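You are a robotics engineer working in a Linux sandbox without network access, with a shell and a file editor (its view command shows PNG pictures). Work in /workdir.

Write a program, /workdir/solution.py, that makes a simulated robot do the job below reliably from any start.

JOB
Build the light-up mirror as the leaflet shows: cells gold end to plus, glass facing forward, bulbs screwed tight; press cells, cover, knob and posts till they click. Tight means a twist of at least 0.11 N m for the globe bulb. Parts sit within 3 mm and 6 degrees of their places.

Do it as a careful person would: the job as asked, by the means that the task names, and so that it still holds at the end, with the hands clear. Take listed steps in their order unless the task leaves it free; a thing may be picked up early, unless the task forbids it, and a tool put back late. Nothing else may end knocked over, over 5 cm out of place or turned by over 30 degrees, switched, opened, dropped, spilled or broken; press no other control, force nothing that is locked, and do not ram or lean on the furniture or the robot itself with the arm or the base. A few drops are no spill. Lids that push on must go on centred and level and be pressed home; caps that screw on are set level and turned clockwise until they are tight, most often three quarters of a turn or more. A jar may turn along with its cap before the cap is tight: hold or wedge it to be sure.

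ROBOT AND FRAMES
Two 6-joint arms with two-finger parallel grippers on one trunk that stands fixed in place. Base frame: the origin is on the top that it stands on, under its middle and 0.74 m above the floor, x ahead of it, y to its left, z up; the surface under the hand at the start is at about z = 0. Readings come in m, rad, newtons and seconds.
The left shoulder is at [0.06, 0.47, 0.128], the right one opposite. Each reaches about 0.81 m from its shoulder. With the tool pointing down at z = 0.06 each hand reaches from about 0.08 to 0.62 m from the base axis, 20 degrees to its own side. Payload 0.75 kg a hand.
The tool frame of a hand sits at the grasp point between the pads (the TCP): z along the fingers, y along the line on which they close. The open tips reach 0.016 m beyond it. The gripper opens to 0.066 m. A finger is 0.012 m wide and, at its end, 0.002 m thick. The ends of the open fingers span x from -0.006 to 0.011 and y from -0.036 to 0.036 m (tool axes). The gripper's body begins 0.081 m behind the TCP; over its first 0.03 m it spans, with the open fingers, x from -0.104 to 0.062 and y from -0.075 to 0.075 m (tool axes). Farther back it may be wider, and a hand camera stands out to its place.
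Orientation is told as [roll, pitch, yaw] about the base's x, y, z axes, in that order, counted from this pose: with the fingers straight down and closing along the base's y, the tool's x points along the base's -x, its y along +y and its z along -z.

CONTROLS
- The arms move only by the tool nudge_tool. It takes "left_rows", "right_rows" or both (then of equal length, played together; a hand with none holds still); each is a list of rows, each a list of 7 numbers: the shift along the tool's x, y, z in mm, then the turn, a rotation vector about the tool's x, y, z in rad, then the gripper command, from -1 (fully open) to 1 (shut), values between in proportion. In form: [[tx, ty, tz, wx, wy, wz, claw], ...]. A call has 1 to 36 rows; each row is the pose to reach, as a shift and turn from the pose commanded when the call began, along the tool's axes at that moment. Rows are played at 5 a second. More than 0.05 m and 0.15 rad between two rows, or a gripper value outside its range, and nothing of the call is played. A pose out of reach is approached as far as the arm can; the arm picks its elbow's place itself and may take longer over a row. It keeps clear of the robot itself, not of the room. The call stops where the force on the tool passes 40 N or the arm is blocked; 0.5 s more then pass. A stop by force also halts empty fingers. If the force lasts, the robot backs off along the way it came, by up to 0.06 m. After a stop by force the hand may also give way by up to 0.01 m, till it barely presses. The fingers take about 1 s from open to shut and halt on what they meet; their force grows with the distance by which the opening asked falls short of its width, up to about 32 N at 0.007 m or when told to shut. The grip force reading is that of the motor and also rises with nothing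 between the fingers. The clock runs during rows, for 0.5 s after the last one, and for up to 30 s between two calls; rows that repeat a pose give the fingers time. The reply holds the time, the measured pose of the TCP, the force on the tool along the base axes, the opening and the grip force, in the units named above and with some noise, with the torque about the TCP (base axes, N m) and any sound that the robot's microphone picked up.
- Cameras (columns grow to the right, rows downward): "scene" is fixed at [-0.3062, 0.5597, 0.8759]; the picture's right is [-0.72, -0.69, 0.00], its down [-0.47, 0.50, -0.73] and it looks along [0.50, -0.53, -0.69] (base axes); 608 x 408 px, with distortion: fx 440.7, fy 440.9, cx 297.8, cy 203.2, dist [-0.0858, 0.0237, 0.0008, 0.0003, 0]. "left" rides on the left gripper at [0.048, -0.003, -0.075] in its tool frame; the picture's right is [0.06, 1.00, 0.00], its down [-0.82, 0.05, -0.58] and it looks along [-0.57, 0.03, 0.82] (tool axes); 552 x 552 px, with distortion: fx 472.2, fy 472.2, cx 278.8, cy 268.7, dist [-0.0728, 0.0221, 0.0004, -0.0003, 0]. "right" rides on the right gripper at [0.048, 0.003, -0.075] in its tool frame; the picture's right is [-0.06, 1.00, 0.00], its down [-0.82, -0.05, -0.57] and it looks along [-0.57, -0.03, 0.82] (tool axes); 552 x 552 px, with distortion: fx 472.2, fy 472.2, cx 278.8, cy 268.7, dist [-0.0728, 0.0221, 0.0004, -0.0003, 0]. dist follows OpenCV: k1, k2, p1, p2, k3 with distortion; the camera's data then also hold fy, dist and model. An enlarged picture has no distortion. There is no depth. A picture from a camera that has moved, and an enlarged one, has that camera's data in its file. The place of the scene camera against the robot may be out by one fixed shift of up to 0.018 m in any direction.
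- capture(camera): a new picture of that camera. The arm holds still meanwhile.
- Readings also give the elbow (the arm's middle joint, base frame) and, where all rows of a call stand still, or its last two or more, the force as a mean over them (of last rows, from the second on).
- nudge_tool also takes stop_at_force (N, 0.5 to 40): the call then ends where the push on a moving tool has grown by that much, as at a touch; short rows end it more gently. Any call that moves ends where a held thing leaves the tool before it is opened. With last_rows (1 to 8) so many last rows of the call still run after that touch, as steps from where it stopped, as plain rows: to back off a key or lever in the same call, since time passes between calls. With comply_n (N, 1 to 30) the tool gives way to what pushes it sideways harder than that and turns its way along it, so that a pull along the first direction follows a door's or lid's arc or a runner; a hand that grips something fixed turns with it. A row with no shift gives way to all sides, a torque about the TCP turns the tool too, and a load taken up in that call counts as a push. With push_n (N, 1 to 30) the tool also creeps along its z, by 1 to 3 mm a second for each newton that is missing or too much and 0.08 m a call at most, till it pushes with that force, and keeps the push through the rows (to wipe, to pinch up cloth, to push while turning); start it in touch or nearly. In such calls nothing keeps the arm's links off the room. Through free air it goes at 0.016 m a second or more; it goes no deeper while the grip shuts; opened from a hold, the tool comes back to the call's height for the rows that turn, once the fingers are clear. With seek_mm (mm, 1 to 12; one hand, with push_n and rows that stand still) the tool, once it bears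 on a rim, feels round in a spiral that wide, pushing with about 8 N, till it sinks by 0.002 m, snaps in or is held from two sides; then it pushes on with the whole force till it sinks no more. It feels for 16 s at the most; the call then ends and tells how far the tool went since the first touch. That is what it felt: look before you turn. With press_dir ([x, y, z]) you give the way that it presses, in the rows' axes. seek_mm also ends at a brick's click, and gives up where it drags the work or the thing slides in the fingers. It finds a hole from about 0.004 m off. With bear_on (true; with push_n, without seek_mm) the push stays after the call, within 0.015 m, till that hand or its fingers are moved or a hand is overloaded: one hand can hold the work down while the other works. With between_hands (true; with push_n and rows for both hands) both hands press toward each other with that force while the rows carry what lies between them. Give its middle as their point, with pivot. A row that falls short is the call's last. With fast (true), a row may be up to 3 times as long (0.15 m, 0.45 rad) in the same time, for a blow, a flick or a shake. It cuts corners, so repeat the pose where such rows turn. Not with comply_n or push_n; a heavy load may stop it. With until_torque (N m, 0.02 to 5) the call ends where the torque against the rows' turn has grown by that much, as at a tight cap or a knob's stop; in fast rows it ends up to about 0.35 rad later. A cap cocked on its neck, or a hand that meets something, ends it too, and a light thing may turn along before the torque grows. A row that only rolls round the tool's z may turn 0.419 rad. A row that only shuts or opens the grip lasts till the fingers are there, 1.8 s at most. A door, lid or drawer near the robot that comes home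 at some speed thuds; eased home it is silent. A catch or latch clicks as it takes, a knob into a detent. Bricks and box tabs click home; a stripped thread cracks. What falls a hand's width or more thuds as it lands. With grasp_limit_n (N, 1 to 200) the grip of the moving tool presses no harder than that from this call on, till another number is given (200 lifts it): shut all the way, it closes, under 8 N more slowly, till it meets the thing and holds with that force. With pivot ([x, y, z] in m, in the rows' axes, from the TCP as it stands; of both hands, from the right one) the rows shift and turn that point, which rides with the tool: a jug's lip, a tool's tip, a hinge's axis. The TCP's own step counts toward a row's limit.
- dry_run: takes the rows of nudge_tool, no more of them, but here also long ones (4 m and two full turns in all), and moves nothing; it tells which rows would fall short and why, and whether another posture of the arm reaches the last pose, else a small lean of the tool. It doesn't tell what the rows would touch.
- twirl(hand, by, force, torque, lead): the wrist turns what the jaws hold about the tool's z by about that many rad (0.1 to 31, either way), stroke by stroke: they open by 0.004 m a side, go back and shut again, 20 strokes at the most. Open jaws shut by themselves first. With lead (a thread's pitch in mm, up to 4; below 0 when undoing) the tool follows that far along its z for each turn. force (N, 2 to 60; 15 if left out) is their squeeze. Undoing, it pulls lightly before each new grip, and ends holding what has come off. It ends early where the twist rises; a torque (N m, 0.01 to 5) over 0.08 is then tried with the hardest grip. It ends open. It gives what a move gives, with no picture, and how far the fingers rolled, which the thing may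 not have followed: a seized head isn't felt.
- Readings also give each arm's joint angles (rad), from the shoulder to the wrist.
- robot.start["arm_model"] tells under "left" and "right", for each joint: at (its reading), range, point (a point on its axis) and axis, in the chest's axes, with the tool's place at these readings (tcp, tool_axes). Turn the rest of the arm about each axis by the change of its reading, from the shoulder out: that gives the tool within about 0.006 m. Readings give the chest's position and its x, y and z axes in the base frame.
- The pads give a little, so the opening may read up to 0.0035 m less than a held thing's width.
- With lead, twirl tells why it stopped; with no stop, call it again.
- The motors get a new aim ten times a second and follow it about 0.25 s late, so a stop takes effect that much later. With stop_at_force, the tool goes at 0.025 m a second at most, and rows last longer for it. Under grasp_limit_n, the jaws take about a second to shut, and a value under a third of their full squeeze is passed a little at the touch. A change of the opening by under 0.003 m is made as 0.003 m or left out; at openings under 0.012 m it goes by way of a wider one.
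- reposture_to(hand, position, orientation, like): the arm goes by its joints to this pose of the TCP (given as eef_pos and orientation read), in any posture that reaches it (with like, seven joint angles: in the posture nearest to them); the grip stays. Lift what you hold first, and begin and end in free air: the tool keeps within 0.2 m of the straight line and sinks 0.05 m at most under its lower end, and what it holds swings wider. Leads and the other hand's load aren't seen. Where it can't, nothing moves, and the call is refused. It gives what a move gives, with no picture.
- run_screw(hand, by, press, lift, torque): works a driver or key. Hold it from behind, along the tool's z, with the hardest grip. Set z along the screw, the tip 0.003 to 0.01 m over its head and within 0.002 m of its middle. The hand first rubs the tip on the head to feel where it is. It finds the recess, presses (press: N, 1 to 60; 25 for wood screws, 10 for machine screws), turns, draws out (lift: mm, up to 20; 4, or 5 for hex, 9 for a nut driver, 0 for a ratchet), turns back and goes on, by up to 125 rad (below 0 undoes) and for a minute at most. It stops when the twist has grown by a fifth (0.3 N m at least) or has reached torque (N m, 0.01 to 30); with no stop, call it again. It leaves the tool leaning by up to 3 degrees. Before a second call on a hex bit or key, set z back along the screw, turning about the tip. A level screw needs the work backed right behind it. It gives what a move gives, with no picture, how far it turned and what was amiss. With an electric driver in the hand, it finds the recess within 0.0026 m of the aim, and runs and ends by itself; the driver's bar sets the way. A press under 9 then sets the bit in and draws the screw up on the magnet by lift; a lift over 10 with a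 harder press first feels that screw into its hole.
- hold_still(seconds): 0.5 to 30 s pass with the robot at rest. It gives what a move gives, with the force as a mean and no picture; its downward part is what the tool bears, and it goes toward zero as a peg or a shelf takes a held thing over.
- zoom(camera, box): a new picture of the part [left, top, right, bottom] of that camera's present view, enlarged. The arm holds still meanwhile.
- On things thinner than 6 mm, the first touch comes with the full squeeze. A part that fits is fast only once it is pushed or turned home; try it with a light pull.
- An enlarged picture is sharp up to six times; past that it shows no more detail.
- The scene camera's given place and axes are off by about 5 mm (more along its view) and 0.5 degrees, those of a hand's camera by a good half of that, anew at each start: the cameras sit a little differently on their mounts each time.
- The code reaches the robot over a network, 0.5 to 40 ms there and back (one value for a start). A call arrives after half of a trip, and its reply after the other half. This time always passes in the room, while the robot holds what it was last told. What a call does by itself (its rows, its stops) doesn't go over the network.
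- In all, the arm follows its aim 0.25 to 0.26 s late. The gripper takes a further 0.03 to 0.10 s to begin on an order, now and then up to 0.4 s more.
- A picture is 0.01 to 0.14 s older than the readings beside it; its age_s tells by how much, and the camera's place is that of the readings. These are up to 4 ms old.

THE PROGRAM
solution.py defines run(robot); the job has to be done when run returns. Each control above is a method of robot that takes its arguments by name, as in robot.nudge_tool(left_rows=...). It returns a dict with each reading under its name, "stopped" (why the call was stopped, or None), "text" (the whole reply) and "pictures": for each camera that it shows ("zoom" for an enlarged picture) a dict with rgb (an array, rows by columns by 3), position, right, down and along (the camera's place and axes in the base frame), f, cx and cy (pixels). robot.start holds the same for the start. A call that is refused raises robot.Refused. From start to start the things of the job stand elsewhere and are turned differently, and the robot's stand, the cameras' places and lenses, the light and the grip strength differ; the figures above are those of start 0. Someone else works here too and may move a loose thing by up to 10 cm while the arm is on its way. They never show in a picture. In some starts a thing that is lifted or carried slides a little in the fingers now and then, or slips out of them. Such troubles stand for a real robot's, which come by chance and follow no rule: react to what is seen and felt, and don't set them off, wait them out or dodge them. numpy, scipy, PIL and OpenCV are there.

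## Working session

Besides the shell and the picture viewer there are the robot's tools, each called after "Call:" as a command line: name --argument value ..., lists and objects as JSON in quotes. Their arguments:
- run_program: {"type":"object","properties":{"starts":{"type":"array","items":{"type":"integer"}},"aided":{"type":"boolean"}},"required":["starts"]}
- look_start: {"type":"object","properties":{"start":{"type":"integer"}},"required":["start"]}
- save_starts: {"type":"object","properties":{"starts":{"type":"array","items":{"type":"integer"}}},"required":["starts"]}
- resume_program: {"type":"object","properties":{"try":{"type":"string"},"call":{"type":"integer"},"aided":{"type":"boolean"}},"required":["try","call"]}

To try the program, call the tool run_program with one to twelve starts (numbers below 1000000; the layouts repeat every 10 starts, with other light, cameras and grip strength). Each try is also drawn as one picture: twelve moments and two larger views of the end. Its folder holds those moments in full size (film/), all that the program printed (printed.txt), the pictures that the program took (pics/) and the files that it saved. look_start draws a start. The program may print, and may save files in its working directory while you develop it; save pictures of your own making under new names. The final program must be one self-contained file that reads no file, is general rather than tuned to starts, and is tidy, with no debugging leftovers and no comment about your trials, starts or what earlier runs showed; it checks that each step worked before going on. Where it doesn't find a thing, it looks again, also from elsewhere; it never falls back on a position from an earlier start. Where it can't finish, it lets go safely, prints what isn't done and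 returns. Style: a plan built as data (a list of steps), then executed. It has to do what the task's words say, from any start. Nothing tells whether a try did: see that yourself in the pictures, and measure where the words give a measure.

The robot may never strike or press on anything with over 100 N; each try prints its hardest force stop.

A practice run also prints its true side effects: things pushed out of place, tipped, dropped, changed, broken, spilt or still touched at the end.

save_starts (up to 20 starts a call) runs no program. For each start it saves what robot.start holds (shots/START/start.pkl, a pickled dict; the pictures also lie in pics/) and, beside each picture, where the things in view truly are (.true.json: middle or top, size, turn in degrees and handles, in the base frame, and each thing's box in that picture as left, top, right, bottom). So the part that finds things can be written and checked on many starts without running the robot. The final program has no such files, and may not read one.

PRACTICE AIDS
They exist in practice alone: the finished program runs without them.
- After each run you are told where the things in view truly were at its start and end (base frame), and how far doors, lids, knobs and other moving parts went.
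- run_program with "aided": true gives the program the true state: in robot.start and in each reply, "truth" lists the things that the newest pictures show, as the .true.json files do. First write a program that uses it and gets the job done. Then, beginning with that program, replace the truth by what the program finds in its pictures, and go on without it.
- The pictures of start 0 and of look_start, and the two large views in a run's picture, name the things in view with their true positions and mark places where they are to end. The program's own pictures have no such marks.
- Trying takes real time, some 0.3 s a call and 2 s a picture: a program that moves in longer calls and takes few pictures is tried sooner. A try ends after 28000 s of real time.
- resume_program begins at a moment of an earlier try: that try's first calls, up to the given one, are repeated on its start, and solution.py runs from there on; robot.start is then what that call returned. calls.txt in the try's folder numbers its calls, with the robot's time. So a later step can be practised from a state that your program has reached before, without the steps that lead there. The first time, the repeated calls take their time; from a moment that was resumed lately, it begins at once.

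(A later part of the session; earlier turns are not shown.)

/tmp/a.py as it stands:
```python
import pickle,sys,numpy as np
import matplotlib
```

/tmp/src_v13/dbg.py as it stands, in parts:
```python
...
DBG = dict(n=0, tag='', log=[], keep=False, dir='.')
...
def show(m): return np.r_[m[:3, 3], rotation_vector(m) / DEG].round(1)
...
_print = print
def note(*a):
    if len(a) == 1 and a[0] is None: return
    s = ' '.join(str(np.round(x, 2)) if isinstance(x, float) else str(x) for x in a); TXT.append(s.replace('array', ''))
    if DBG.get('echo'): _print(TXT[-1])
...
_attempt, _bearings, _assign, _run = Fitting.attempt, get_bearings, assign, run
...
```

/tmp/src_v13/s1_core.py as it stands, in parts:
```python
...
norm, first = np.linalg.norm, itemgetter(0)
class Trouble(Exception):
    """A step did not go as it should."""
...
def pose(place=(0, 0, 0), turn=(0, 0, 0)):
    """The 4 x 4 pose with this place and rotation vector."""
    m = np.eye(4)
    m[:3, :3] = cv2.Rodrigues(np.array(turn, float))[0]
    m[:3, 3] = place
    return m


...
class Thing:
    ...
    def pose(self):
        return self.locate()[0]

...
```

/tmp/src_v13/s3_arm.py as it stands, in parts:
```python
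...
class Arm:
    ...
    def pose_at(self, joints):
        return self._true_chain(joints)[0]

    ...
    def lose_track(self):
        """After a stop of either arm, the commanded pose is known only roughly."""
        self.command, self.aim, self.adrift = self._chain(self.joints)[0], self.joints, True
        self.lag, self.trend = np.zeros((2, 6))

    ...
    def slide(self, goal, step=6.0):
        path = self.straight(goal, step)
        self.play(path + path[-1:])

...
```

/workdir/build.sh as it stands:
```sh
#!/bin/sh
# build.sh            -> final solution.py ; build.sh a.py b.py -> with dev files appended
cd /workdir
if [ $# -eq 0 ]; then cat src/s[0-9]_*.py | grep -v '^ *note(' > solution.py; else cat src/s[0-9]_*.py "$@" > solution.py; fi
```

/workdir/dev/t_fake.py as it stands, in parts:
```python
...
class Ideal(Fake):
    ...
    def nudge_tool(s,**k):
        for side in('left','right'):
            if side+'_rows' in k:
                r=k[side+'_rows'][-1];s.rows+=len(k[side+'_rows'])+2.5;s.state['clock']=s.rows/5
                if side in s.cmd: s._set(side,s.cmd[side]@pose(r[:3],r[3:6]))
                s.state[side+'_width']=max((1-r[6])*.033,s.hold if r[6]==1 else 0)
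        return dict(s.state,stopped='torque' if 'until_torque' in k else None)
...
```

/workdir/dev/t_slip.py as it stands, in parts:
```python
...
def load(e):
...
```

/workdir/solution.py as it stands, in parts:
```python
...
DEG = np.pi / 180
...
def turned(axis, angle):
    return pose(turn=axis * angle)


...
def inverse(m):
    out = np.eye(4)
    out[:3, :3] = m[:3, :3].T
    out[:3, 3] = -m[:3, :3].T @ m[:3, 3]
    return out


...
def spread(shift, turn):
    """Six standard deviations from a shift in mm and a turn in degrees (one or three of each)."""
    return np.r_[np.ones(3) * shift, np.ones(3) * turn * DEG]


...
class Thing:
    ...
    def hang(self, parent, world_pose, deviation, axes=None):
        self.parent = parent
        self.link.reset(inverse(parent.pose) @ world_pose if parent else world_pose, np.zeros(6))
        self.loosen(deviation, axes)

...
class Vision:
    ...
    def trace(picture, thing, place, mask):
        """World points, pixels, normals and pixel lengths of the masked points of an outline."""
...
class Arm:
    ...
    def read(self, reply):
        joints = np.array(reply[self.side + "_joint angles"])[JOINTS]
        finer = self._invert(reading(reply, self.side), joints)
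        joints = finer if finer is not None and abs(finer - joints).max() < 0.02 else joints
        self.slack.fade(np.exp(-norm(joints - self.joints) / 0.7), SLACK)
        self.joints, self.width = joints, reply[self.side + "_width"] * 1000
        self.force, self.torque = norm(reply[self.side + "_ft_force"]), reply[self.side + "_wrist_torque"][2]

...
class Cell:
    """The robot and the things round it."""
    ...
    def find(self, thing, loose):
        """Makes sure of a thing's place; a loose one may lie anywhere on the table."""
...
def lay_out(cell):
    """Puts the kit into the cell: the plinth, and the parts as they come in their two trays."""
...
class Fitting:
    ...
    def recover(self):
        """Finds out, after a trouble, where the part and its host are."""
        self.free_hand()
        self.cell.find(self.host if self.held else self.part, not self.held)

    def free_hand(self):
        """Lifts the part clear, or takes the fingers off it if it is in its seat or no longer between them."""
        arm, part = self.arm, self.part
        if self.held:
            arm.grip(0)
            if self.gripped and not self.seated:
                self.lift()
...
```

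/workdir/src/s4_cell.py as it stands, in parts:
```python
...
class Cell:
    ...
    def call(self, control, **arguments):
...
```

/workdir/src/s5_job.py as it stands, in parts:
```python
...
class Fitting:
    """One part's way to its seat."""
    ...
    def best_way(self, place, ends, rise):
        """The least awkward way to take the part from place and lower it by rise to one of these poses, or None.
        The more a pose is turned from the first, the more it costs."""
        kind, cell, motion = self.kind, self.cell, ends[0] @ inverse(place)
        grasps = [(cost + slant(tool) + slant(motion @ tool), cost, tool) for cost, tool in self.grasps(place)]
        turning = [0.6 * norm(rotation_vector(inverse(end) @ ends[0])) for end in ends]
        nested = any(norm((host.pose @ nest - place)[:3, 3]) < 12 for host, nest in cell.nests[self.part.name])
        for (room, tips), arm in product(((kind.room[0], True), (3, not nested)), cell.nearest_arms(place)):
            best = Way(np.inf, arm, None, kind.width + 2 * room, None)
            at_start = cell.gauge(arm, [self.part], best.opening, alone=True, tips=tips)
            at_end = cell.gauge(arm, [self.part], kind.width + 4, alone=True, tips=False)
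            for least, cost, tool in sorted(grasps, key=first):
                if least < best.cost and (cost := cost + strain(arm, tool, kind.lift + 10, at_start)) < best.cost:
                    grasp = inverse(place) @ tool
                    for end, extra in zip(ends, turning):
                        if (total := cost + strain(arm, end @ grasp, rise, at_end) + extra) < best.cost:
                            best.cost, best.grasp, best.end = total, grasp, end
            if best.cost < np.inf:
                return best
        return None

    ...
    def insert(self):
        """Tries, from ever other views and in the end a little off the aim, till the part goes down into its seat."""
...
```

```bash
cd /workdir; for r in 025 026 027 031 032 034 038 041 043; do for f in runs/${r}_*/printed.txt; do grep -v '^the mirror is built\|^real\|^$' $f | cut -c1-70 | uniq -c | sed "s|^ *|$(basename $(dirname $f)) |"; done; done | head -120
```

```text
026_start40 1 rail: it did not stay in its seat
026_start41 1 bulb: the rail is not where it was
026_start42 1 knob: it is not where it was
026_start42 1 magnifier: the left arm was stopped
026_start42 2 magnifier: the magnifier is not to be seen
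026_start42 1 magnifier: it is not where it was
026_start42 2 magnifier: the magnifier is not to be seen
026_start42 1 magnifier: it is not where it was
026_start42 1 giving up: the magnifier cannot be fitted
026_start42 1 not done: set magnifier
026_start44 1 bulb: the right arm cannot reach
026_start44 1 bulb: the rail is not where it was
026_start45 1 cell: the right arm was stopped
026_start45 6 cell: no grasp is within reach
026_start45 1 giving up: the cell cannot be fitted
026_start45 1 not done: press cell, press cell, press cover, press knob, press post,
026_start48 1 mirror: it did not stay in its seat
026_start48 1 rail: it did not stay in its seat
026_start48 1 bulb: the rail is not where it was
026_start48 1 bulb: the right arm has no free way
026_start48 1 bulb: the rail is not where it was
026_start48 6 rail: no grasp is within reach
026_start48 1 giving up: the rail cannot be fitted
026_start48 1 not done: set rail, set bulb, screw bulb, set bulb, screw bulb, set ma
027_start58 2 magnifier: the fingers missed it
031_start60 1 mirror: the left arm was stopped
031_start60 1 bulb: the rail is not where it was
031_start60 1 giving up: the rail is not to be seen
031_start60 1 not done: set bulb, screw bulb, set bulb, screw bulb, set bulb, screw 
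032_start70 1 cover: it is not as it was
032_start73 1 knob: it is not where it was
032_start76 1 cell: the right arm was stopped
034_start86 1 mirror: it is not as it was
034_start86 1 rail: it is not as it was
034_start86 9 bulb: the rail is not where it was
034_start86 1 giving up: the bulb cannot be fitted
034_start86 1 not done: set bulb, screw bulb, set bulb, screw bulb, set magnifier
034_start87 1 knob: it is not where it was
034_start90 1 cell: the right arm was stopped
034_start91 1 mirror: the left arm was stopped
034_start93 1 knob: it is not where it was
038_start97 1 knob: it is not as it was
038_start98 1 cell: the right arm was stopped
038_start98 4 post: the left arm was stopped
038_start98 1 mirror: the plinth is not where it was
038_start98 1 mirror: it would not go in
038_start98 1 mirror: it is not where it was
038_start98 1 mirror: the left arm was stopped
038_start98 1 mirror: the left arm cannot reach
041_start106 1 cell: the right arm was stopped
041_start114 1 knob: it is not as it was
041_start117 1 knob: it is not as it was
043_start118 1 knob: it is not as it was
043_start119 1 mirror: it did not stay in its seat
043_start124 1 cell: it did not stay in its seat
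043_start124 1 giving up: the cell cannot be fitted
043_start124 1 not done: press cell, press cell, press cover, press knob, press post,
```

```bash
cd /workdir; for f in runs/036_*/printed.txt; do echo "$(basename $(dirname $f)): $(grep -v '^the mirror is built\|^real\|^$\|arm was stopped\|^not done' $f | cut -c1-48 | uniq -c | sed 's/^ *1 //;s/^ *//' | tr '\n' '|')"; done; for r in 026_start45 032_start76 034_start90 034_start91 031_start60 026_start42; do echo $r; grep -n "!.*stopped" runs/$r/dbg.txt 2>/dev/null | grep -v torque | head -3 | cut -c1-220; done
```

```text
036_start30: DROP 1 cell 26|DROP 3 knob 49|DROP 5 post 43|DROP 6 mirror 24|DROP 7 rail 43|DROP 8 bulb 27|DROP 12 bulb 31|DROP 16 magnifier 28|
036_start68: DROP 1 cell 25|DROP 3 knob 52|DROP 5 post 42|DROP 6 mirror 40|DROP 7 rail 32|DROP 8 bulb 39|DROP 12 bulb 52|DROP 16 magnifier 32|
036_start71: DROP 1 cell 45|DROP 3 knob 38|DROP 5 post 45|DROP 6 mirror 53|DROP 7 rail 23|DROP 8 bulb 58|DROP 12 bulb 28|DROP 16 magnifier 57|
036_start73: DROP 1 cell 56|knob: it is not where it was|DROP 3 knob 20|DROP 5 post 38|DROP 6 mirror 28|DROP 7 rail 38|DROP 8 bulb 20|DROP 12 bulb 55|DROP 16 magnifier 57|
036_start76: DROP 1 cell 22|DROP 3 knob 58|post: it did not stay in its seat|DROP 5 post 40|DROP 6 mirror 61|DROP 7 rail 47|DROP 8 bulb 36|DROP 12 bulb 31|DROP 16 magnifier 34|
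036_start77: DROP 1 cell 37|DROP 3 knob 26|DROP 5 post 50|DROP 6 mirror 35|DROP 7 rail 26|DROP 8 bulb 28|DROP 12 bulb 23|DROP 16 magnifier 43|magnifier: it did not stay in its seat|2 magnifier: no grasp is within reach|LOST the magnifier cannot be fitted|
036_start85: DROP 1 cell 34|DROP 3 knob 53|LOST the knob cannot be fitted|DROP 5 post 30|DROP 6 mirror 34|DROP 7 rail 21|DROP 8 bulb 27|bulb: the right arm cannot reach|bulb: it is not where it was|2 bulb: the fingers did not get round it|LOST the bulb cannot be fitted|DROP 12 bulb 24|DROP 16 magnifier 25|
036_start86: DROP 1 cell 52|DROP 3 knob 37|DROP 5 post 46|DROP 6 mirror 24|DROP 7 rail 26|DROP 8 bulb 52|DROP 12 bulb 24|DROP 16 magnifier 34|
026_start45
35:   ! 71 nudge_tool {'stopped': 'stopped in row 6 (right hand): the held thing left the tool; the commanded pose is now the measured one'}
032_start76
60:   ! 117 nudge_tool {'stopped': 'stopped in row 6 (right hand): the held thing left the tool; the commanded pose is now the measured one'}
034_start90
034_start91
031_start60
274:   ! 431 nudge_tool {'stopped': 'stopped in row 7 (left hand): the held thing left the tool; the commanded pose is now the measured one'}
535:   ! 820 nudge_tool {'stopped': 'stopped in row 12 (right hand): the force on the tool passed its limit at 42 N (the readings are from after the stop); the commanded pose is now the measured one'}
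026_start42
601:   ! 979 nudge_tool {'stopped': 'stopped in row 5 (left hand): the held thing left the tool; the commanded pose is now the measured one'}
```

```bash
cd /workdir; sed -n 60,151p src/s2_kit.py
```

```text
    s.block((-37, -43, under), (37, 43, top), 2)
    s.block((-grip_x, -grip_y, top), (grip_x, grip_y, height), 1.5)
    s.block((-skirt_x, -skirt_y, chamfer), (skirt_x, skirt_y, under + 1), 2)
    s.rectangle((0, 0, 0), skirt_x - chamfer, skirt_y - chamfer)
    s.paint("white", (-30, -18, 18, 30), (-35, -12, 12, 35), top + 0.2)
    return s


def knob_shape(radius=12.85, seam=12, top=16.2, rim=12.2):
    s = Shape(1.2, ((0, 0, 0), (180, 0, 0), (90, 0, 0)), Z)
    s.cylinder((0, 0, 0), (0, 0, 16), radius)
    s.ring((0, 0, 0), radius)
    s.ring((0, 0, 0), 4.3)
    s.ring((0, 0, seam), radius)
    s.ring((0, 0, top), rim)
    s.paint("gold", (-7, 0, 7), (-7, 0, 7), 17)
    for angle in np.arange(12) * 30 * DEG:
        s.paint("gold", 13.1 * np.cos(angle), 13.1 * np.sin(angle), (3, 6, 9))
    return s


def post_shape(half_x=9.9, half_y=11.9, foot=1.2, seam=23.9, shoulder=144.1, groove=3.6, mouth=6.15, peg=6,
               chamfer=1.55):
    s = Shape(1.8, ((0, 0, 0), (90, 0, 0), (0, 90, 0)))
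    s.solids.append(Solid(corners((-half_x, -half_y, foot), (half_x, half_y, shoulder))))
    s.block((-peg, -peg, shoulder - 1), (peg, peg, 155 - chamfer))
    s.rectangle((0, 0, 155), peg - chamfer, peg - chamfer)
    s.rectangle((0, 0, 0), half_x - foot, half_y - foot)
    s.rectangle((0, 0, foot), half_x, half_y)
    s.rectangle((0, 0, seam), half_x, half_y)
    for k in (1, -1):
        for x in (half_x, mouth):
            s.line((k * x, -11, shoulder), (k * x, 11, shoulder))
        for y in (half_y, -half_y):
            s.line((k * half_x, y, 3), (k * half_x, y, shoulder - 1))
            s.line((k * groove, y, 28), (k * groove, y, shoulder - 12))
            s.line((k * mouth, y, shoulder), (k * half_x, y, shoulder))
    return s


def mirror_shape(half_x=2.8, half_y=91.9, height=119):
    s = Shape(2.0)
    s.block((-half_x, -half_y, 0), (half_x, half_y, height))
    s.paint("slate", half_x + 0.3, np.linspace(-75, 75, 6), np.linspace(25, 105, 4))
    return s


def rail_shape(top=30.6, pitch=62, outer=12.4, inner=8.9, half_x=16.05, half_y=122.1, bottom=0.1):
    s = Shape(2.0)
    slab(s, half_x, half_y, top, 4, bottom=bottom)
    for y in pitch * np.array([-1.5, -0.5, 0.5, 1.5]):
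        s.ring((0, y, top + 0.1), outer)
        s.ring((0, y, top + 0.1), inner)
    s.paint("pink", (-10, 10), (-114, -62, 0, 62, 114), top + 0.2)
    s.paint("pink", (-16.1, 16.1), np.linspace(-105, 105, 8), 15)
    return s


def bulb_shape(radius=16.4, neck=9.95, collar=15.4, screw=6.6, inset=0.25):
    s = Shape(1.2, ((74, 0, 0), (40, 0, 0)), Z)
    s.ball((0, 0, 40.5), radius)
    s.cylinder((0, 0, collar + 1), (0, 0, 22), neck)
    s.solids.append(Solid(np.vstack([circle(Z * z, r, Z, 16)[0] for z, r in ((22, neck), (30, 12.6))])))
    s.ring((0, 0, collar), neck - inset)
    s.cylinder((0, 0, 4), (0, 0, collar), screw)
    s.paint("white", (-7, 0, 7), (-7, 0, 7), 40.5 + radius)
    return s


def magnifier_shape(centre=70.2, radius=27.3, half=4.2, glass=24.7, stem_x=2.8, stem_y=5.9):
    s = Shape(1.5, ((0, 90, 0), (0, -90, 0)))
    s.cylinder((-half, 0, centre), (half, 0, centre), radius)
    for x in (half, -half):
        s.ring((x * 0.9, 0, centre), radius - 0.2, X)
    s.ring((-half, 0, centre), glass, X)
    s.block((-stem_x, -stem_y, 0), (stem_x, stem_y, centre - radius + 1))
    for angle in np.arange(16) * 22.5 * DEG:
        s.paint("gold", 0, 28.2 * np.cos(angle), centre + 28.2 * np.sin(angle))
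    s.paint("gold", half + 0.3, (-14, 0, 14), centre + np.array([-14, 0, 14]))
    return s


def finger_shape(opening):
    """The edges of a hand's fingers that its own camera sees, in the tool frame."""
    s = Shape(0.8)
    for k in (1, -1):
        def point(x, y, z):
            return x, k * (opening / 2 + y), z
        s.line(point(7.7, 0, 14.8), point(-0.5, 0, 14.9))
        s.line(point(-2.2, 0.2, 13.1), point(-23.3, 6.0, -45))
        s.line(point(8.3, 3.45, 13.3), point(14.0, 15.8, -15))
    return s
```

```bash
cd /workdir; python - <<'E'
import sys; sys.path.insert(0,'dev'); from sub import *
sub(j,'nested = any(norm((host.pose @ nest - place)[:3, 3]) < 12 for','nested = any(norm((host.pose @ nest - place)[:3, 3]) < 20 for')
E
cat > src/bay.py <<'E'


def only(robot): return range(4)
TRIES = 5
_descend = Fitting.descend
def descend_(self):
    k = DBG['fittings'].index(self) if self in DBG['fittings'] else -1
    if k < 0 or getattr(self, 'fell', 0): return _descend(self)
    self.fell = 1; arm, robot = self.arm, self.cell.robot
    g = np.random.default_rng([k, int(abs(robot.start['pictures']['scene']['position'][0]) * 1e4)])
    offset = [(g.uniform(-20, -8), g.uniform(-3, 3), 0), (g.uniform(-3, 10), g.uniform(-4, 4), 0), (*g.uniform(-8, 8, 2), 3), (*g.uniform(-8, 8, 2), 3)][k]
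    arm.slide(pose(offset) @ arm.pose_at(arm.aim))
    note('DROP', k, np.array(offset)); _print('DROP', k, np.round(offset))
    robot.nudge_tool(**{arm.side + '_rows': [[0] * 6 + [1 - min(66, arm.width + 8) / 33]] * 4})
    robot.nudge_tool(**{arm.side + '_rows': [[0, 0, -30, 0, 0, 0, 1 - min(66, arm.width + 8) / 33]] * 2 + [[0, 0, -30, 0, 0, 0, 1]] * 6})
    self.cell.call('hold_still', seconds=0.5); arm.lose_track()
    raise Trouble('let fall')
Fitting.descend = descend_
E
sh build.sh src/dbg.py src/bay.py
```

```text
(no output)
```

Call:
run_program --starts '[124,44,61,62,67,78]' --aided true

```text
start 124: the program ran to its end; ended at 1525 s after 582 calls; force stops 0; side effects: none; picture: runs/045_start124/film.png
truly, at the start (base frame, m): mirror panel middle [0.146, 0.301, 0.066], turned -4.0 degrees; bulb rail middle [0.137, 0.177, 0.04], turned -4.0 degrees; round magnifier middle [0.141, 0.239, 0.055], turned -4.0 degrees; blue cell middle [0.169, -0.218, 0.031], turned -95.0 degrees; blue cell middle [0.162, -0.303, 0.031], turned -95.0 degrees; battery cover middle [0.094, -0.219, 0.033], turned -95.0 degrees; dimmer knob middle [0.087, -0.309, 0.031], turned -95.0 degrees; grooved post middle [0.057, 0.245, 0.084], turned -94.0 degrees; grooved post middle [0.226, 0.233, 0.084], turned -94.0 degrees; globe bulb middle [0.227, -0.225, 0.035], turned -95.0 degrees; globe bulb middle [0.22, -0.305, 0.035], turned -95.0 degrees; globe bulb middle [0.287, -0.23, 0.035], turned -95.0 degrees; globe bulb middle [0.28, -0.31, 0.035], turned -95.0 degrees; bulb holder middle [0.179, -0.262, 0.014], turned -95.0 degrees; frame holder middle [0.141, 0.239, 0.012], turned -94.0 degrees
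truly, at the end (base frame, m): mirror panel middle [0.146, 0.301, 0.066], turned -4.0 degrees; bulb rail middle [0.137, 0.177, 0.04], turned -4.0 degrees; round magnifier middle [0.141, 0.239, 0.055], turned -4.0 degrees; battery cover middle [0.151, 0.062, 0.035], turned 90.0 degrees; dimmer knob middle [0.146, -0.03, 0.039], turned -97.0 degrees; grooved post middle [0.057, 0.245, 0.084], turned -94.0 degrees; grooved post middle [0.226, 0.233, 0.084], turned -94.0 degrees; globe bulb middle [0.227, -0.225, 0.035], turned -95.0 degrees; globe bulb middle [0.221, -0.305, 0.035], turned -95.0 degrees; globe bulb middle [0.287, -0.23, 0.035], turned -95.0 degrees; globe bulb middle [0.281, -0.31, 0.035], turned -95.0 degrees; bulb holder middle [0.179, -0.262, 0.014], turned -95.0 degrees; frame holder middle [0.141, 0.239, 0.012], turned -94.0 degrees
DROP 0 [-10.   1.   0.]
cell: let fall
DROP 1 [-1. -4.  0.]
cell: let fall
DROP 2 [-8. -4.  3.]
cover: let fall
DROP 3 [3. 2. 3.]
knob: let fall
the mirror is built
real 2107 pics 174

start 44: the program ran to its end; ended at 1202 s after 540 calls; force stops 0; side effects: none; picture: runs/045_start44/film.png
truly, at the start (base frame, m): mirror panel middle [0.146, 0.301, 0.066], turned -4.0 degrees; bulb rail middle [0.137, 0.177, 0.04], turned -4.0 degrees; round magnifier middle [0.141, 0.239, 0.055], turned -4.0 degrees; blue cell middle [0.169, -0.218, 0.031], turned -95.0 degrees; blue cell middle [0.162, -0.303, 0.031], turned -95.0 degrees; battery cover middle [0.094, -0.219, 0.033], turned -95.0 degrees; dimmer knob middle [0.087, -0.309, 0.031], turned -95.0 degrees; grooved post middle [0.057, 0.245, 0.084], turned -94.0 degrees; grooved post middle [0.226, 0.233, 0.084], turned -94.0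 degrees; globe bulb middle [0.227, -0.225, 0.035], turned -95.0 degrees; globe bulb middle [0.22, -0.305, 0.035], turned -95.0 degrees; globe bulb middle [0.287, -0.23, 0.035], turned -95.0 degrees; globe bulb middle [0.28, -0.31, 0.035], turned -95.0 degrees; bulb holder middle [0.179, -0.262, 0.014], turned -95.0 degrees; frame holder middle [0.141, 0.239, 0.012], turned -94.0 degrees
truly, at the end (base frame, m): mirror panel middle [0.146, 0.301, 0.066], turned -4.0 degrees; bulb rail middle [0.137, 0.177, 0.04], turned -4.0 degrees; round magnifier middle [0.141, 0.239, 0.055], turned -4.0 degrees; battery cover middle [0.151, 0.061, 0.035], turned -90.0 degrees; dimmer knob middle [0.146, -0.031, 0.039], turned 82.0 degrees; grooved post middle [0.057, 0.245, 0.084], turned -94.0 degrees; grooved post middle [0.226, 0.233, 0.084], turned -94.0 degrees; globe bulb middle [0.227, -0.225, 0.035], turned -95.0 degrees; globe bulb middle [0.22, -0.305, 0.035], turned -95.0 degrees; globe bulb middle [0.287, -0.23, 0.035], turned -95.0 degrees; globe bulb middle [0.28, -0.31, 0.035], turned -95.0 degrees; bulb holder middle [0.179, -0.262, 0.014], turned -95.0 degrees; frame holder middle [0.141, 0.239, 0.012], turned -94.0 degrees
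DROP 0 [-20.   2.   0.]
cell: let fall
DROP 1 [7. 2. 0.]
cell: let fall
DROP 2 [5. 7. 3.]
cover: let fall
DROP 3 [3. 3. 3.]
knob: let fall
the mirror is built
real 1734 pics 152

start 61: the program ran to its end; ended at 1232 s after 546 calls; force stops 0; side effects: none; picture: runs/045_start61/film.png
truly, at the start (base frame, m): mirror panel middle [0.161, 0.341, 0.066], turned 13.0 degrees; bulb rail middle [0.189, 0.22, 0.04], turned 13.0 degrees; round magnifier middle [0.175, 0.28, 0.055], turned 13.0 degrees; blue cell middle [0.158, -0.219, 0.031], turned -92.0 degrees; blue cell middle [0.154, -0.305, 0.031], turned -92.0 degrees; battery cover middle [0.083, -0.223, 0.033], turned -92.0 degrees; dimmer knob middle [0.079, -0.313, 0.031], turned -92.0 degrees; grooved post middle [0.092, 0.261, 0.084], turned -77.0 degrees; grooved post middle [0.258, 0.299, 0.084], turned -77.0 degrees; globe bulb middle [0.216, -0.224, 0.035], turned -92.0 degrees; globe bulb middle [0.213, -0.304, 0.035], turned -92.0 degrees; globe bulb middle [0.276, -0.227, 0.035], turned -92.0 degrees; globe bulb middle [0.273, -0.307, 0.035], turned -92.0 degrees; frame holder middle [0.175, 0.28, 0.012], turned -77.0 degrees; bulb holder middle [0.169, -0.262, 0.014], turned -92.0 degrees
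truly, at the end (base frame, m): mirror panel middle [0.161, 0.341, 0.066], turned 13.0 degrees; bulb rail middle [0.189, 0.22, 0.04], turned 13.0 degrees; round magnifier middle [0.175, 0.28, 0.055], turned 13.0 degrees; battery cover middle [0.151, 0.061, 0.035], turned 90.0 degrees; dimmer knob middle [0.146, -0.031, 0.039], turned -157.0 degrees; grooved post middle [0.092, 0.261, 0.084], turned -77.0 degrees; grooved post middle [0.258, 0.299, 0.084], turned -77.0 degrees; globe bulb middle [0.216, -0.224, 0.035], turned -92.0 degrees; globe bulb middle [0.213, -0.304, 0.035], turned -92.0 degrees; globe bulb middle [0.276, -0.227, 0.035], turned -92.0 degrees; globe bulb middle [0.273, -0.307, 0.035], turned -92.0 degrees; frame holder middle [0.175, 0.28, 0.012], turned -77.0 degrees; bulb holder middle [0.17, -0.262, 0.014], turned -92.0 degrees
DROP 0 [-13.   2.   0.]
cell: let fall
DROP 1 [ 3. -4.  0.]
cell: let fall
DROP 2 [-4. -6.  3.]
cover: let fall
DROP 3 [ 0. -4.  3.]
knob: let fall
the mirror is built
real 1748 pics 147

start 62: the program ran to its end; ended at 1490 s after 572 calls; force stops 0; side effects: none; picture: runs/045_start62/film.png
truly, at the start (base frame, m): mirror panel middle [0.184, 0.314, 0.066], turned -6.0 degrees; bulb rail middle [0.171, 0.19, 0.04], turned -6.0 degrees; round magnifier middle [0.177, 0.252, 0.055], turned -6.0 degrees; blue cell middle [0.166, -0.229, 0.031], turned -90.0 degrees; blue cell middle [0.165, -0.315, 0.031], turned -90.0 degrees; battery cover middle [0.091, -0.237, 0.033], turned -90.0 degrees; dimmer knob middle [0.091, -0.327, 0.031], turned -90.0 degrees; grooved post middle [0.093, 0.261, 0.084], turned -96.0 degrees; grooved post middle [0.262, 0.243, 0.084], turned -96.0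 degrees; globe bulb middle [0.224, -0.232, 0.035], turned -90.0 degrees; globe bulb middle [0.224, -0.312, 0.035], turned -90.0 degrees; globe bulb middle [0.284, -0.233, 0.035], turned -90.0 degrees; globe bulb middle [0.284, -0.313, 0.035], turned -90.0 degrees; mirror leaflet middle [0.446, 0.0, 0.133], turned -90.0 degrees; mirror plinth middle [0.176, 0.0, 0.021], turned -90.0 degrees; bulb holder middle [0.179, -0.272, 0.014], turned -90.0 degrees
truly, at the end (base frame, m): mirror panel middle [0.184, 0.314, 0.066], turned -6.0 degrees; bulb rail middle [0.171, 0.19, 0.04], turned -6.0 degrees; round magnifier middle [0.177, 0.252, 0.055], turned -6.0 degrees; battery cover middle [0.151, 0.062, 0.035], turned -90.0 degrees; dimmer knob middle [0.146, -0.03, 0.039], turned -92.0 degrees; grooved post middle [0.093, 0.261, 0.084], turned -96.0 degrees; grooved post middle [0.262, 0.243, 0.084], turned -96.0 degrees; globe bulb middle [0.224, -0.232, 0.035], turned -90.0 degrees; globe bulb middle [0.224, -0.312, 0.035], turned -90.0 degrees; globe bulb middle [0.284, -0.233, 0.035], turned -90.0 degrees; globe bulb middle [0.284, -0.313, 0.035], turned -90.0 degrees; bulb holder middle [0.179, -0.272, 0.014], turned -90.0 degrees; frame holder middle [0.177, 0.252, 0.012], turned -96.0 degrees
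DROP 0 [-14.   2.   0.]
cell: let fall
DROP 1 [0. 2. 0.]
cell: let fall
cover: the right arm was stopped
DROP 2 [7. 6. 3.]
cover: let fall
DROP 3 [1. 1. 3.]
knob: let fall
the mirror is built
real 2002 pics 153

start 67: the program ran to its end; ended at 1582 s after 605 calls; force stops 0; side effects: none; picture: runs/045_start67/film.png
truly, at the start (base frame, m): mirror panel middle [0.17, 0.326, 0.066], turned 4.0 degrees; bulb rail middle [0.18, 0.202, 0.04], turned 4.0 degrees; round magnifier middle [0.175, 0.264, 0.055], turned 4.0 degrees; blue cell middle [0.165, -0.21, 0.031], turned -96.0 degrees; blue cell middle [0.156, -0.295, 0.031], turned -96.0 degrees; battery cover middle [0.09, -0.21, 0.033], turned -96.0 degrees; dimmer knob middle [0.081, -0.299, 0.031], turned -96.0 degrees; grooved post middle [0.09, 0.257, 0.084], turned -86.0 degrees; grooved post middle [0.26, 0.27, 0.084], turned -86.0 degrees; globe bulb middle [0.223, -0.219, 0.035], turned -96.0 degrees; globe bulb middle [0.215, -0.298, 0.035], turned -96.0 degrees; globe bulb middle [0.282, -0.225, 0.035], turned -96.0 degrees; globe bulb middle [0.274, -0.304, 0.035], turned -96.0 degrees; bulb holder middle [0.174, -0.254, 0.014], turned -96.0 degrees; frame holder middle [0.175, 0.264, 0.012], turned -86.0 degrees
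truly, at the end (base frame, m): mirror panel middle [0.17, 0.326, 0.066], turned 4.0 degrees; bulb rail middle [0.18, 0.202, 0.04], turned 4.0 degrees; round magnifier middle [0.175, 0.264, 0.055], turned 4.0 degrees; battery cover middle [0.151, 0.062, 0.035], turned 90.0 degrees; dimmer knob middle [0.146, -0.03, 0.039], turned 16.0 degrees; grooved post middle [0.09, 0.257, 0.084], turned -86.0 degrees; grooved post middle [0.26, 0.27, 0.084], turned -86.0 degrees; globe bulb middle [0.223, -0.218, 0.035], turned -96.0 degrees; globe bulb middle [0.215, -0.298, 0.035], turned -96.0 degrees; globe bulb middle [0.283, -0.224, 0.035], turned -96.0 degrees; globe bulb middle [0.275, -0.304, 0.035], turned -96.0 degrees; frame holder middle [0.175, 0.264, 0.012], turned -86.0 degrees; bulb holder middle [0.175, -0.254, 0.014], turned -96.0 degrees; mirror leaflet middle [0.443, 0.013, 0.133], turned -88.0 degrees
DROP 0 [-9.  1.  0.]
cell: let fall
DROP 1 [4. 2. 0.]
cell: let fall
DROP 2 [-2. -2.  3.]
cover: let fall
DROP 3 [6. 6. 3.]
knob: let fall
the mirror is built
real 2184 pics 161

start 78: the program ran to its end; ended at 1398 s after 594 calls; force stops 0; side effects: none; picture: runs/045_start78/film.png
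truly, at the start (base frame, m): mirror panel middle [0.183, 0.333, 0.066], turned -2.0 degrees; bulb rail middle [0.178, 0.209, 0.04], turned -2.0 degrees; round magnifier middle [0.18, 0.271, 0.055], turned -2.0 degrees; blue cell middle [0.163, -0.231, 0.031], turned -89.0 degrees; blue cell middle [0.165, -0.317, 0.031], turned -89.0 degrees; battery cover middle [0.089, -0.24, 0.033], turned -89.0 degrees; dimmer knob middle [0.091, -0.33, 0.031], turned -89.0 degrees; grooved post middle [0.095, 0.274, 0.084], turned -92.0 degrees; grooved post middle [0.265, 0.268, 0.084], turned -92.0 degrees; globe bulb middle [0.222, -0.232, 0.035], turned -89.0 degrees; globe bulb middle [0.224, -0.312, 0.035], turned -89.0 degrees; globe bulb middle [0.282, -0.231, 0.035], turned -89.0 degrees; globe bulb middle [0.284, -0.311, 0.035], turned -89.0 degrees; bulb holder middle [0.178, -0.273, 0.014], turned -89.0 degrees; frame holder middle [0.18, 0.271, 0.012], turned -92.0 degrees; mirror leaflet middle [0.436, 0.007, 0.133], turned -91.0 degrees
truly, at the end (base frame, m): mirror panel middle [0.183, 0.333, 0.066], turned -2.0 degrees; bulb rail middle [0.178, 0.209, 0.04], turned -2.0 degrees; round magnifier middle [0.18, 0.271, 0.055], turned -2.0 degrees; battery cover middle [0.151, 0.064, 0.035], turned 90.0 degrees; dimmer knob middle [0.146, -0.028, 0.039], turned -13.0 degrees; grooved post middle [0.095, 0.274, 0.084], turned -92.0 degrees; grooved post middle [0.265, 0.268, 0.084], turned -92.0 degrees; globe bulb middle [0.222, -0.233, 0.035], turned -88.0 degrees; globe bulb middle [0.224, -0.313, 0.035], turned -88.0 degrees; globe bulb middle [0.282, -0.231, 0.035], turned -88.0 degrees; globe bulb middle [0.284, -0.311, 0.035], turned -88.0 degrees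; bulb holder middle [0.178, -0.274, 0.014], turned -88.0 degrees; frame holder middle [0.18, 0.271, 0.012], turned -92.0 degrees; mirror leaflet middle [0.436, 0.007, 0.133], turned -91.0 degrees
cell: the right arm was stopped
DROP 0 [-19.  -0.   0.]
cell: let fall
DROP 1 [ 1. -2.  0.]
cell: let fall
DROP 2 [0. 8. 3.]
cover: let fall
DROP 3 [1. 5. 3.]
knob: let fall
the mirror is built
real 1786 pics 167
```

```bash
cd /workdir; grep -h "^learnt" runs/045_*/dbg.txt | cut -c1-110; python - <<'E'
import sys; sys.path.insert(0,'dev'); from sub import *
sub(j,'''        """Finds out, after a trouble, where the part and its host are."""
        self.free_hand()
        self.cell.find(self.host if self.held else self.part, not self.held)
''','''        """Finds out, after a trouble, where the part and its host are.
        Of the poses that look alike, the part is taken to have the one that is turned least."""
        part, before = self.part, self.part.pose
        self.free_hand()
        self.cell.find(self.host if self.held else part, not self.held)
        turns = range(0, 360, 3) if part.shape.axis is Z and part.pose[2, 2] > 0.98 else self.turns
        turn = max(turns, key=lambda turn: np.trace(inverse(before) @ part.pose @ turned(Z, turn * DEG)))
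        if turn:
            part.hang(part.parent, part.pose @ turned(Z, turn * DEG), spread(0.7, 2))
''')
E
sh build.sh src/dbg.py; export OMP_NUM_THREADS=1 OPENBLAS_NUM_THREADS=1; cat > /tmp/t_rec.py <<'E'
exec(open('solution.py').read())
import pickle
st=list(pickle.load(open('runs/045_start44/states.pkl','rb')).values())[0]['start']
st={**st,'pictures':{a:{**p,'rgb':np.zeros(p['rgb'],np.uint8)} for a,p in st['pictures'].items()}}
cell=Cell(SimpleNamespace(start=st)); lay_out(cell); fs=_assign(cell)
for k in (0,2,3,4,6,7,8,9,16):
    f=fs[k]
    for a in (0,172,40):
        b=f.part.pose
        cell.find=lambda t,l: t.hang(t.parent,pose((5,0,0))@t.pose@turned(Z,a*DEG),spread(0.7,2))
        f.recover(); _print(f.part.name,a,show(inverse(b)@f.part.pose))
E
python /tmp/t_rec.py
```

```text
learnt left [0.86 0.84 0.87 0.85 0.92 1.  ] [ 0.21  0.31 -0.29 -0.09  1.26  5.39] [-0.09  1.21  0.03 -0.   -0.
learnt right [0.91 0.89 0.89 0.9  1.   0.98] [ 1.59  0.52  0.1  -5.79 -1.88  1.55] [-2.05  3.95 -2.29 -0.01 -0
learnt left [0.89 0.87 0.91 0.88 0.92 1.  ] [ 0.3   0.32 -0.39 -0.11  1.35  5.33] [ 0.3   1.15 -0.55 -0.   -0.
learnt right [0.91 0.87 0.88 0.89 1.   0.98] [ 1.52  0.57 -0.03 -5.71 -1.7   1.65] [-2.49  3.99 -2.79 -0.   -0
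learnt left [0.87 0.85 0.82 0.85 1.   1.  ] [ 0.75 -0.21  0.56 -3.54  1.05 -0.99] [-0.18 -0.51  0.2   0.    0.
learnt right [0.92 0.84 0.87 0.89 1.   0.95] [ 1.34  0.18 -0.58 -3.36 -0.74  1.23] [-1.41  2.12 -1.65 -0.    0
learnt left [0.9  0.82 0.88 0.87 0.98 0.99] [-0.38 -0.1   0.37 -0.04  1.47  1.49] [ 0.15 -0.82  0.16 -0.   -0.
learnt right [0.92 0.88 0.81 0.89 1.   0.91] [-0.46 -0.18 -0.55  2.93  1.98 -4.27] [ 0.9  -0.84 -0.55  0.    0
learnt left [0.88 0.85 0.87 0.87 0.9  1.  ] [ 0.56  0.04 -0.67 -1.12  2.5  -0.81] [-0.36  1.09 -0.63 -0.    0.
learnt right [0.92 0.86 0.86 0.88 1.   0.92] [-0.25  0.94 -0.47  2.7   0.27  1.91] [-0.56 -0.03 -0.29  0.   -0
learnt left [0.89 0.86 0.85 0.76 0.95 0.92] [ 0.3  -0.15 -0.46 -1.91  1.71  0.08] [-0.44 -0.87  0.28 -0.    0.
learnt right [0.91 0.87 0.88 0.9  1.   0.96] [ 1.5   0.08  0.05 -2.17 -3.33 -2.12] [-1.69  0.06 -1.25 -0.   -0
cell 0 [5. 0. 0. 0. 0. 0.]
cell 172 [  5.   0.   0.   0.   0. 172.]
cell 40 [-5.  -0.7  0.   0.   0.  40. ]
cover 0 [5. 0. 0. 0. 0. 0.]
cover 172 [ 5.  0.  0.  0.  0. -8.]
cover 40 [ 5.   0.7  0.   0.   0.  40. ]
knob 0 [5. 0. 0. 0. 0. 0.]
knob 172 [5. 0. 0. 0. 0. 1.]
knob 40 [ 5.  -0.1  0.   0.   0.   1. ]
post 0 [5. 0. 0. 0. 0. 0.]
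post 172 [ 5.  0.  0.  0.  0. -8.]
post 40 [ 5.   0.7  0.   0.   0.  40. ]
mirror 0 [ 0. -5.  0.  0.  0.  0.]
mirror 172 [  0.  -5.   0.   0.   0. 172.]
mirror 40 [-0.7  5.   0.   0.   0.  40. ]
rail 0 [ 0. -5.  0.  0.  0.  0.]
rail 172 [ 0. -5.  0.  0.  0. -8.]
rail 40 [ 0.7 -5.   0.   0.   0.  40. ]
bulb 0 [5. 0. 0. 0. 0. 0.]
bulb 172 [5. 0. 0. 0. 0. 1.]
bulb 40 [ 5.  -0.1  0.   0.   0.   1. ]
bulb 0 [ 5.  -0.2  0.   0.   0.   0. ]
bulb 172 [ 5.  -0.2  0.   0.   0.   1. ]
bulb 40 [ 5.  -0.3  0.   0.   0.   1. ]
magnifier 0 [ 0. -5.  0.  0.  0.  0.]
magnifier 172 [  0.  -5.   0.   0.   0. 172.]
magnifier 40 [-0.7  5.   0.   0.   0.  40. ]
```

```bash
cd /workdir; sh build.sh; python /tmp/unused.py; awk 'length>120' solution.py; grep -n "note(\|DBG" solution.py; cp solution.py /tmp/final_v14.py; rm -rf /tmp/src_v14; cp -r src /tmp/src_v14
```

```text
def run
undefined set()
```

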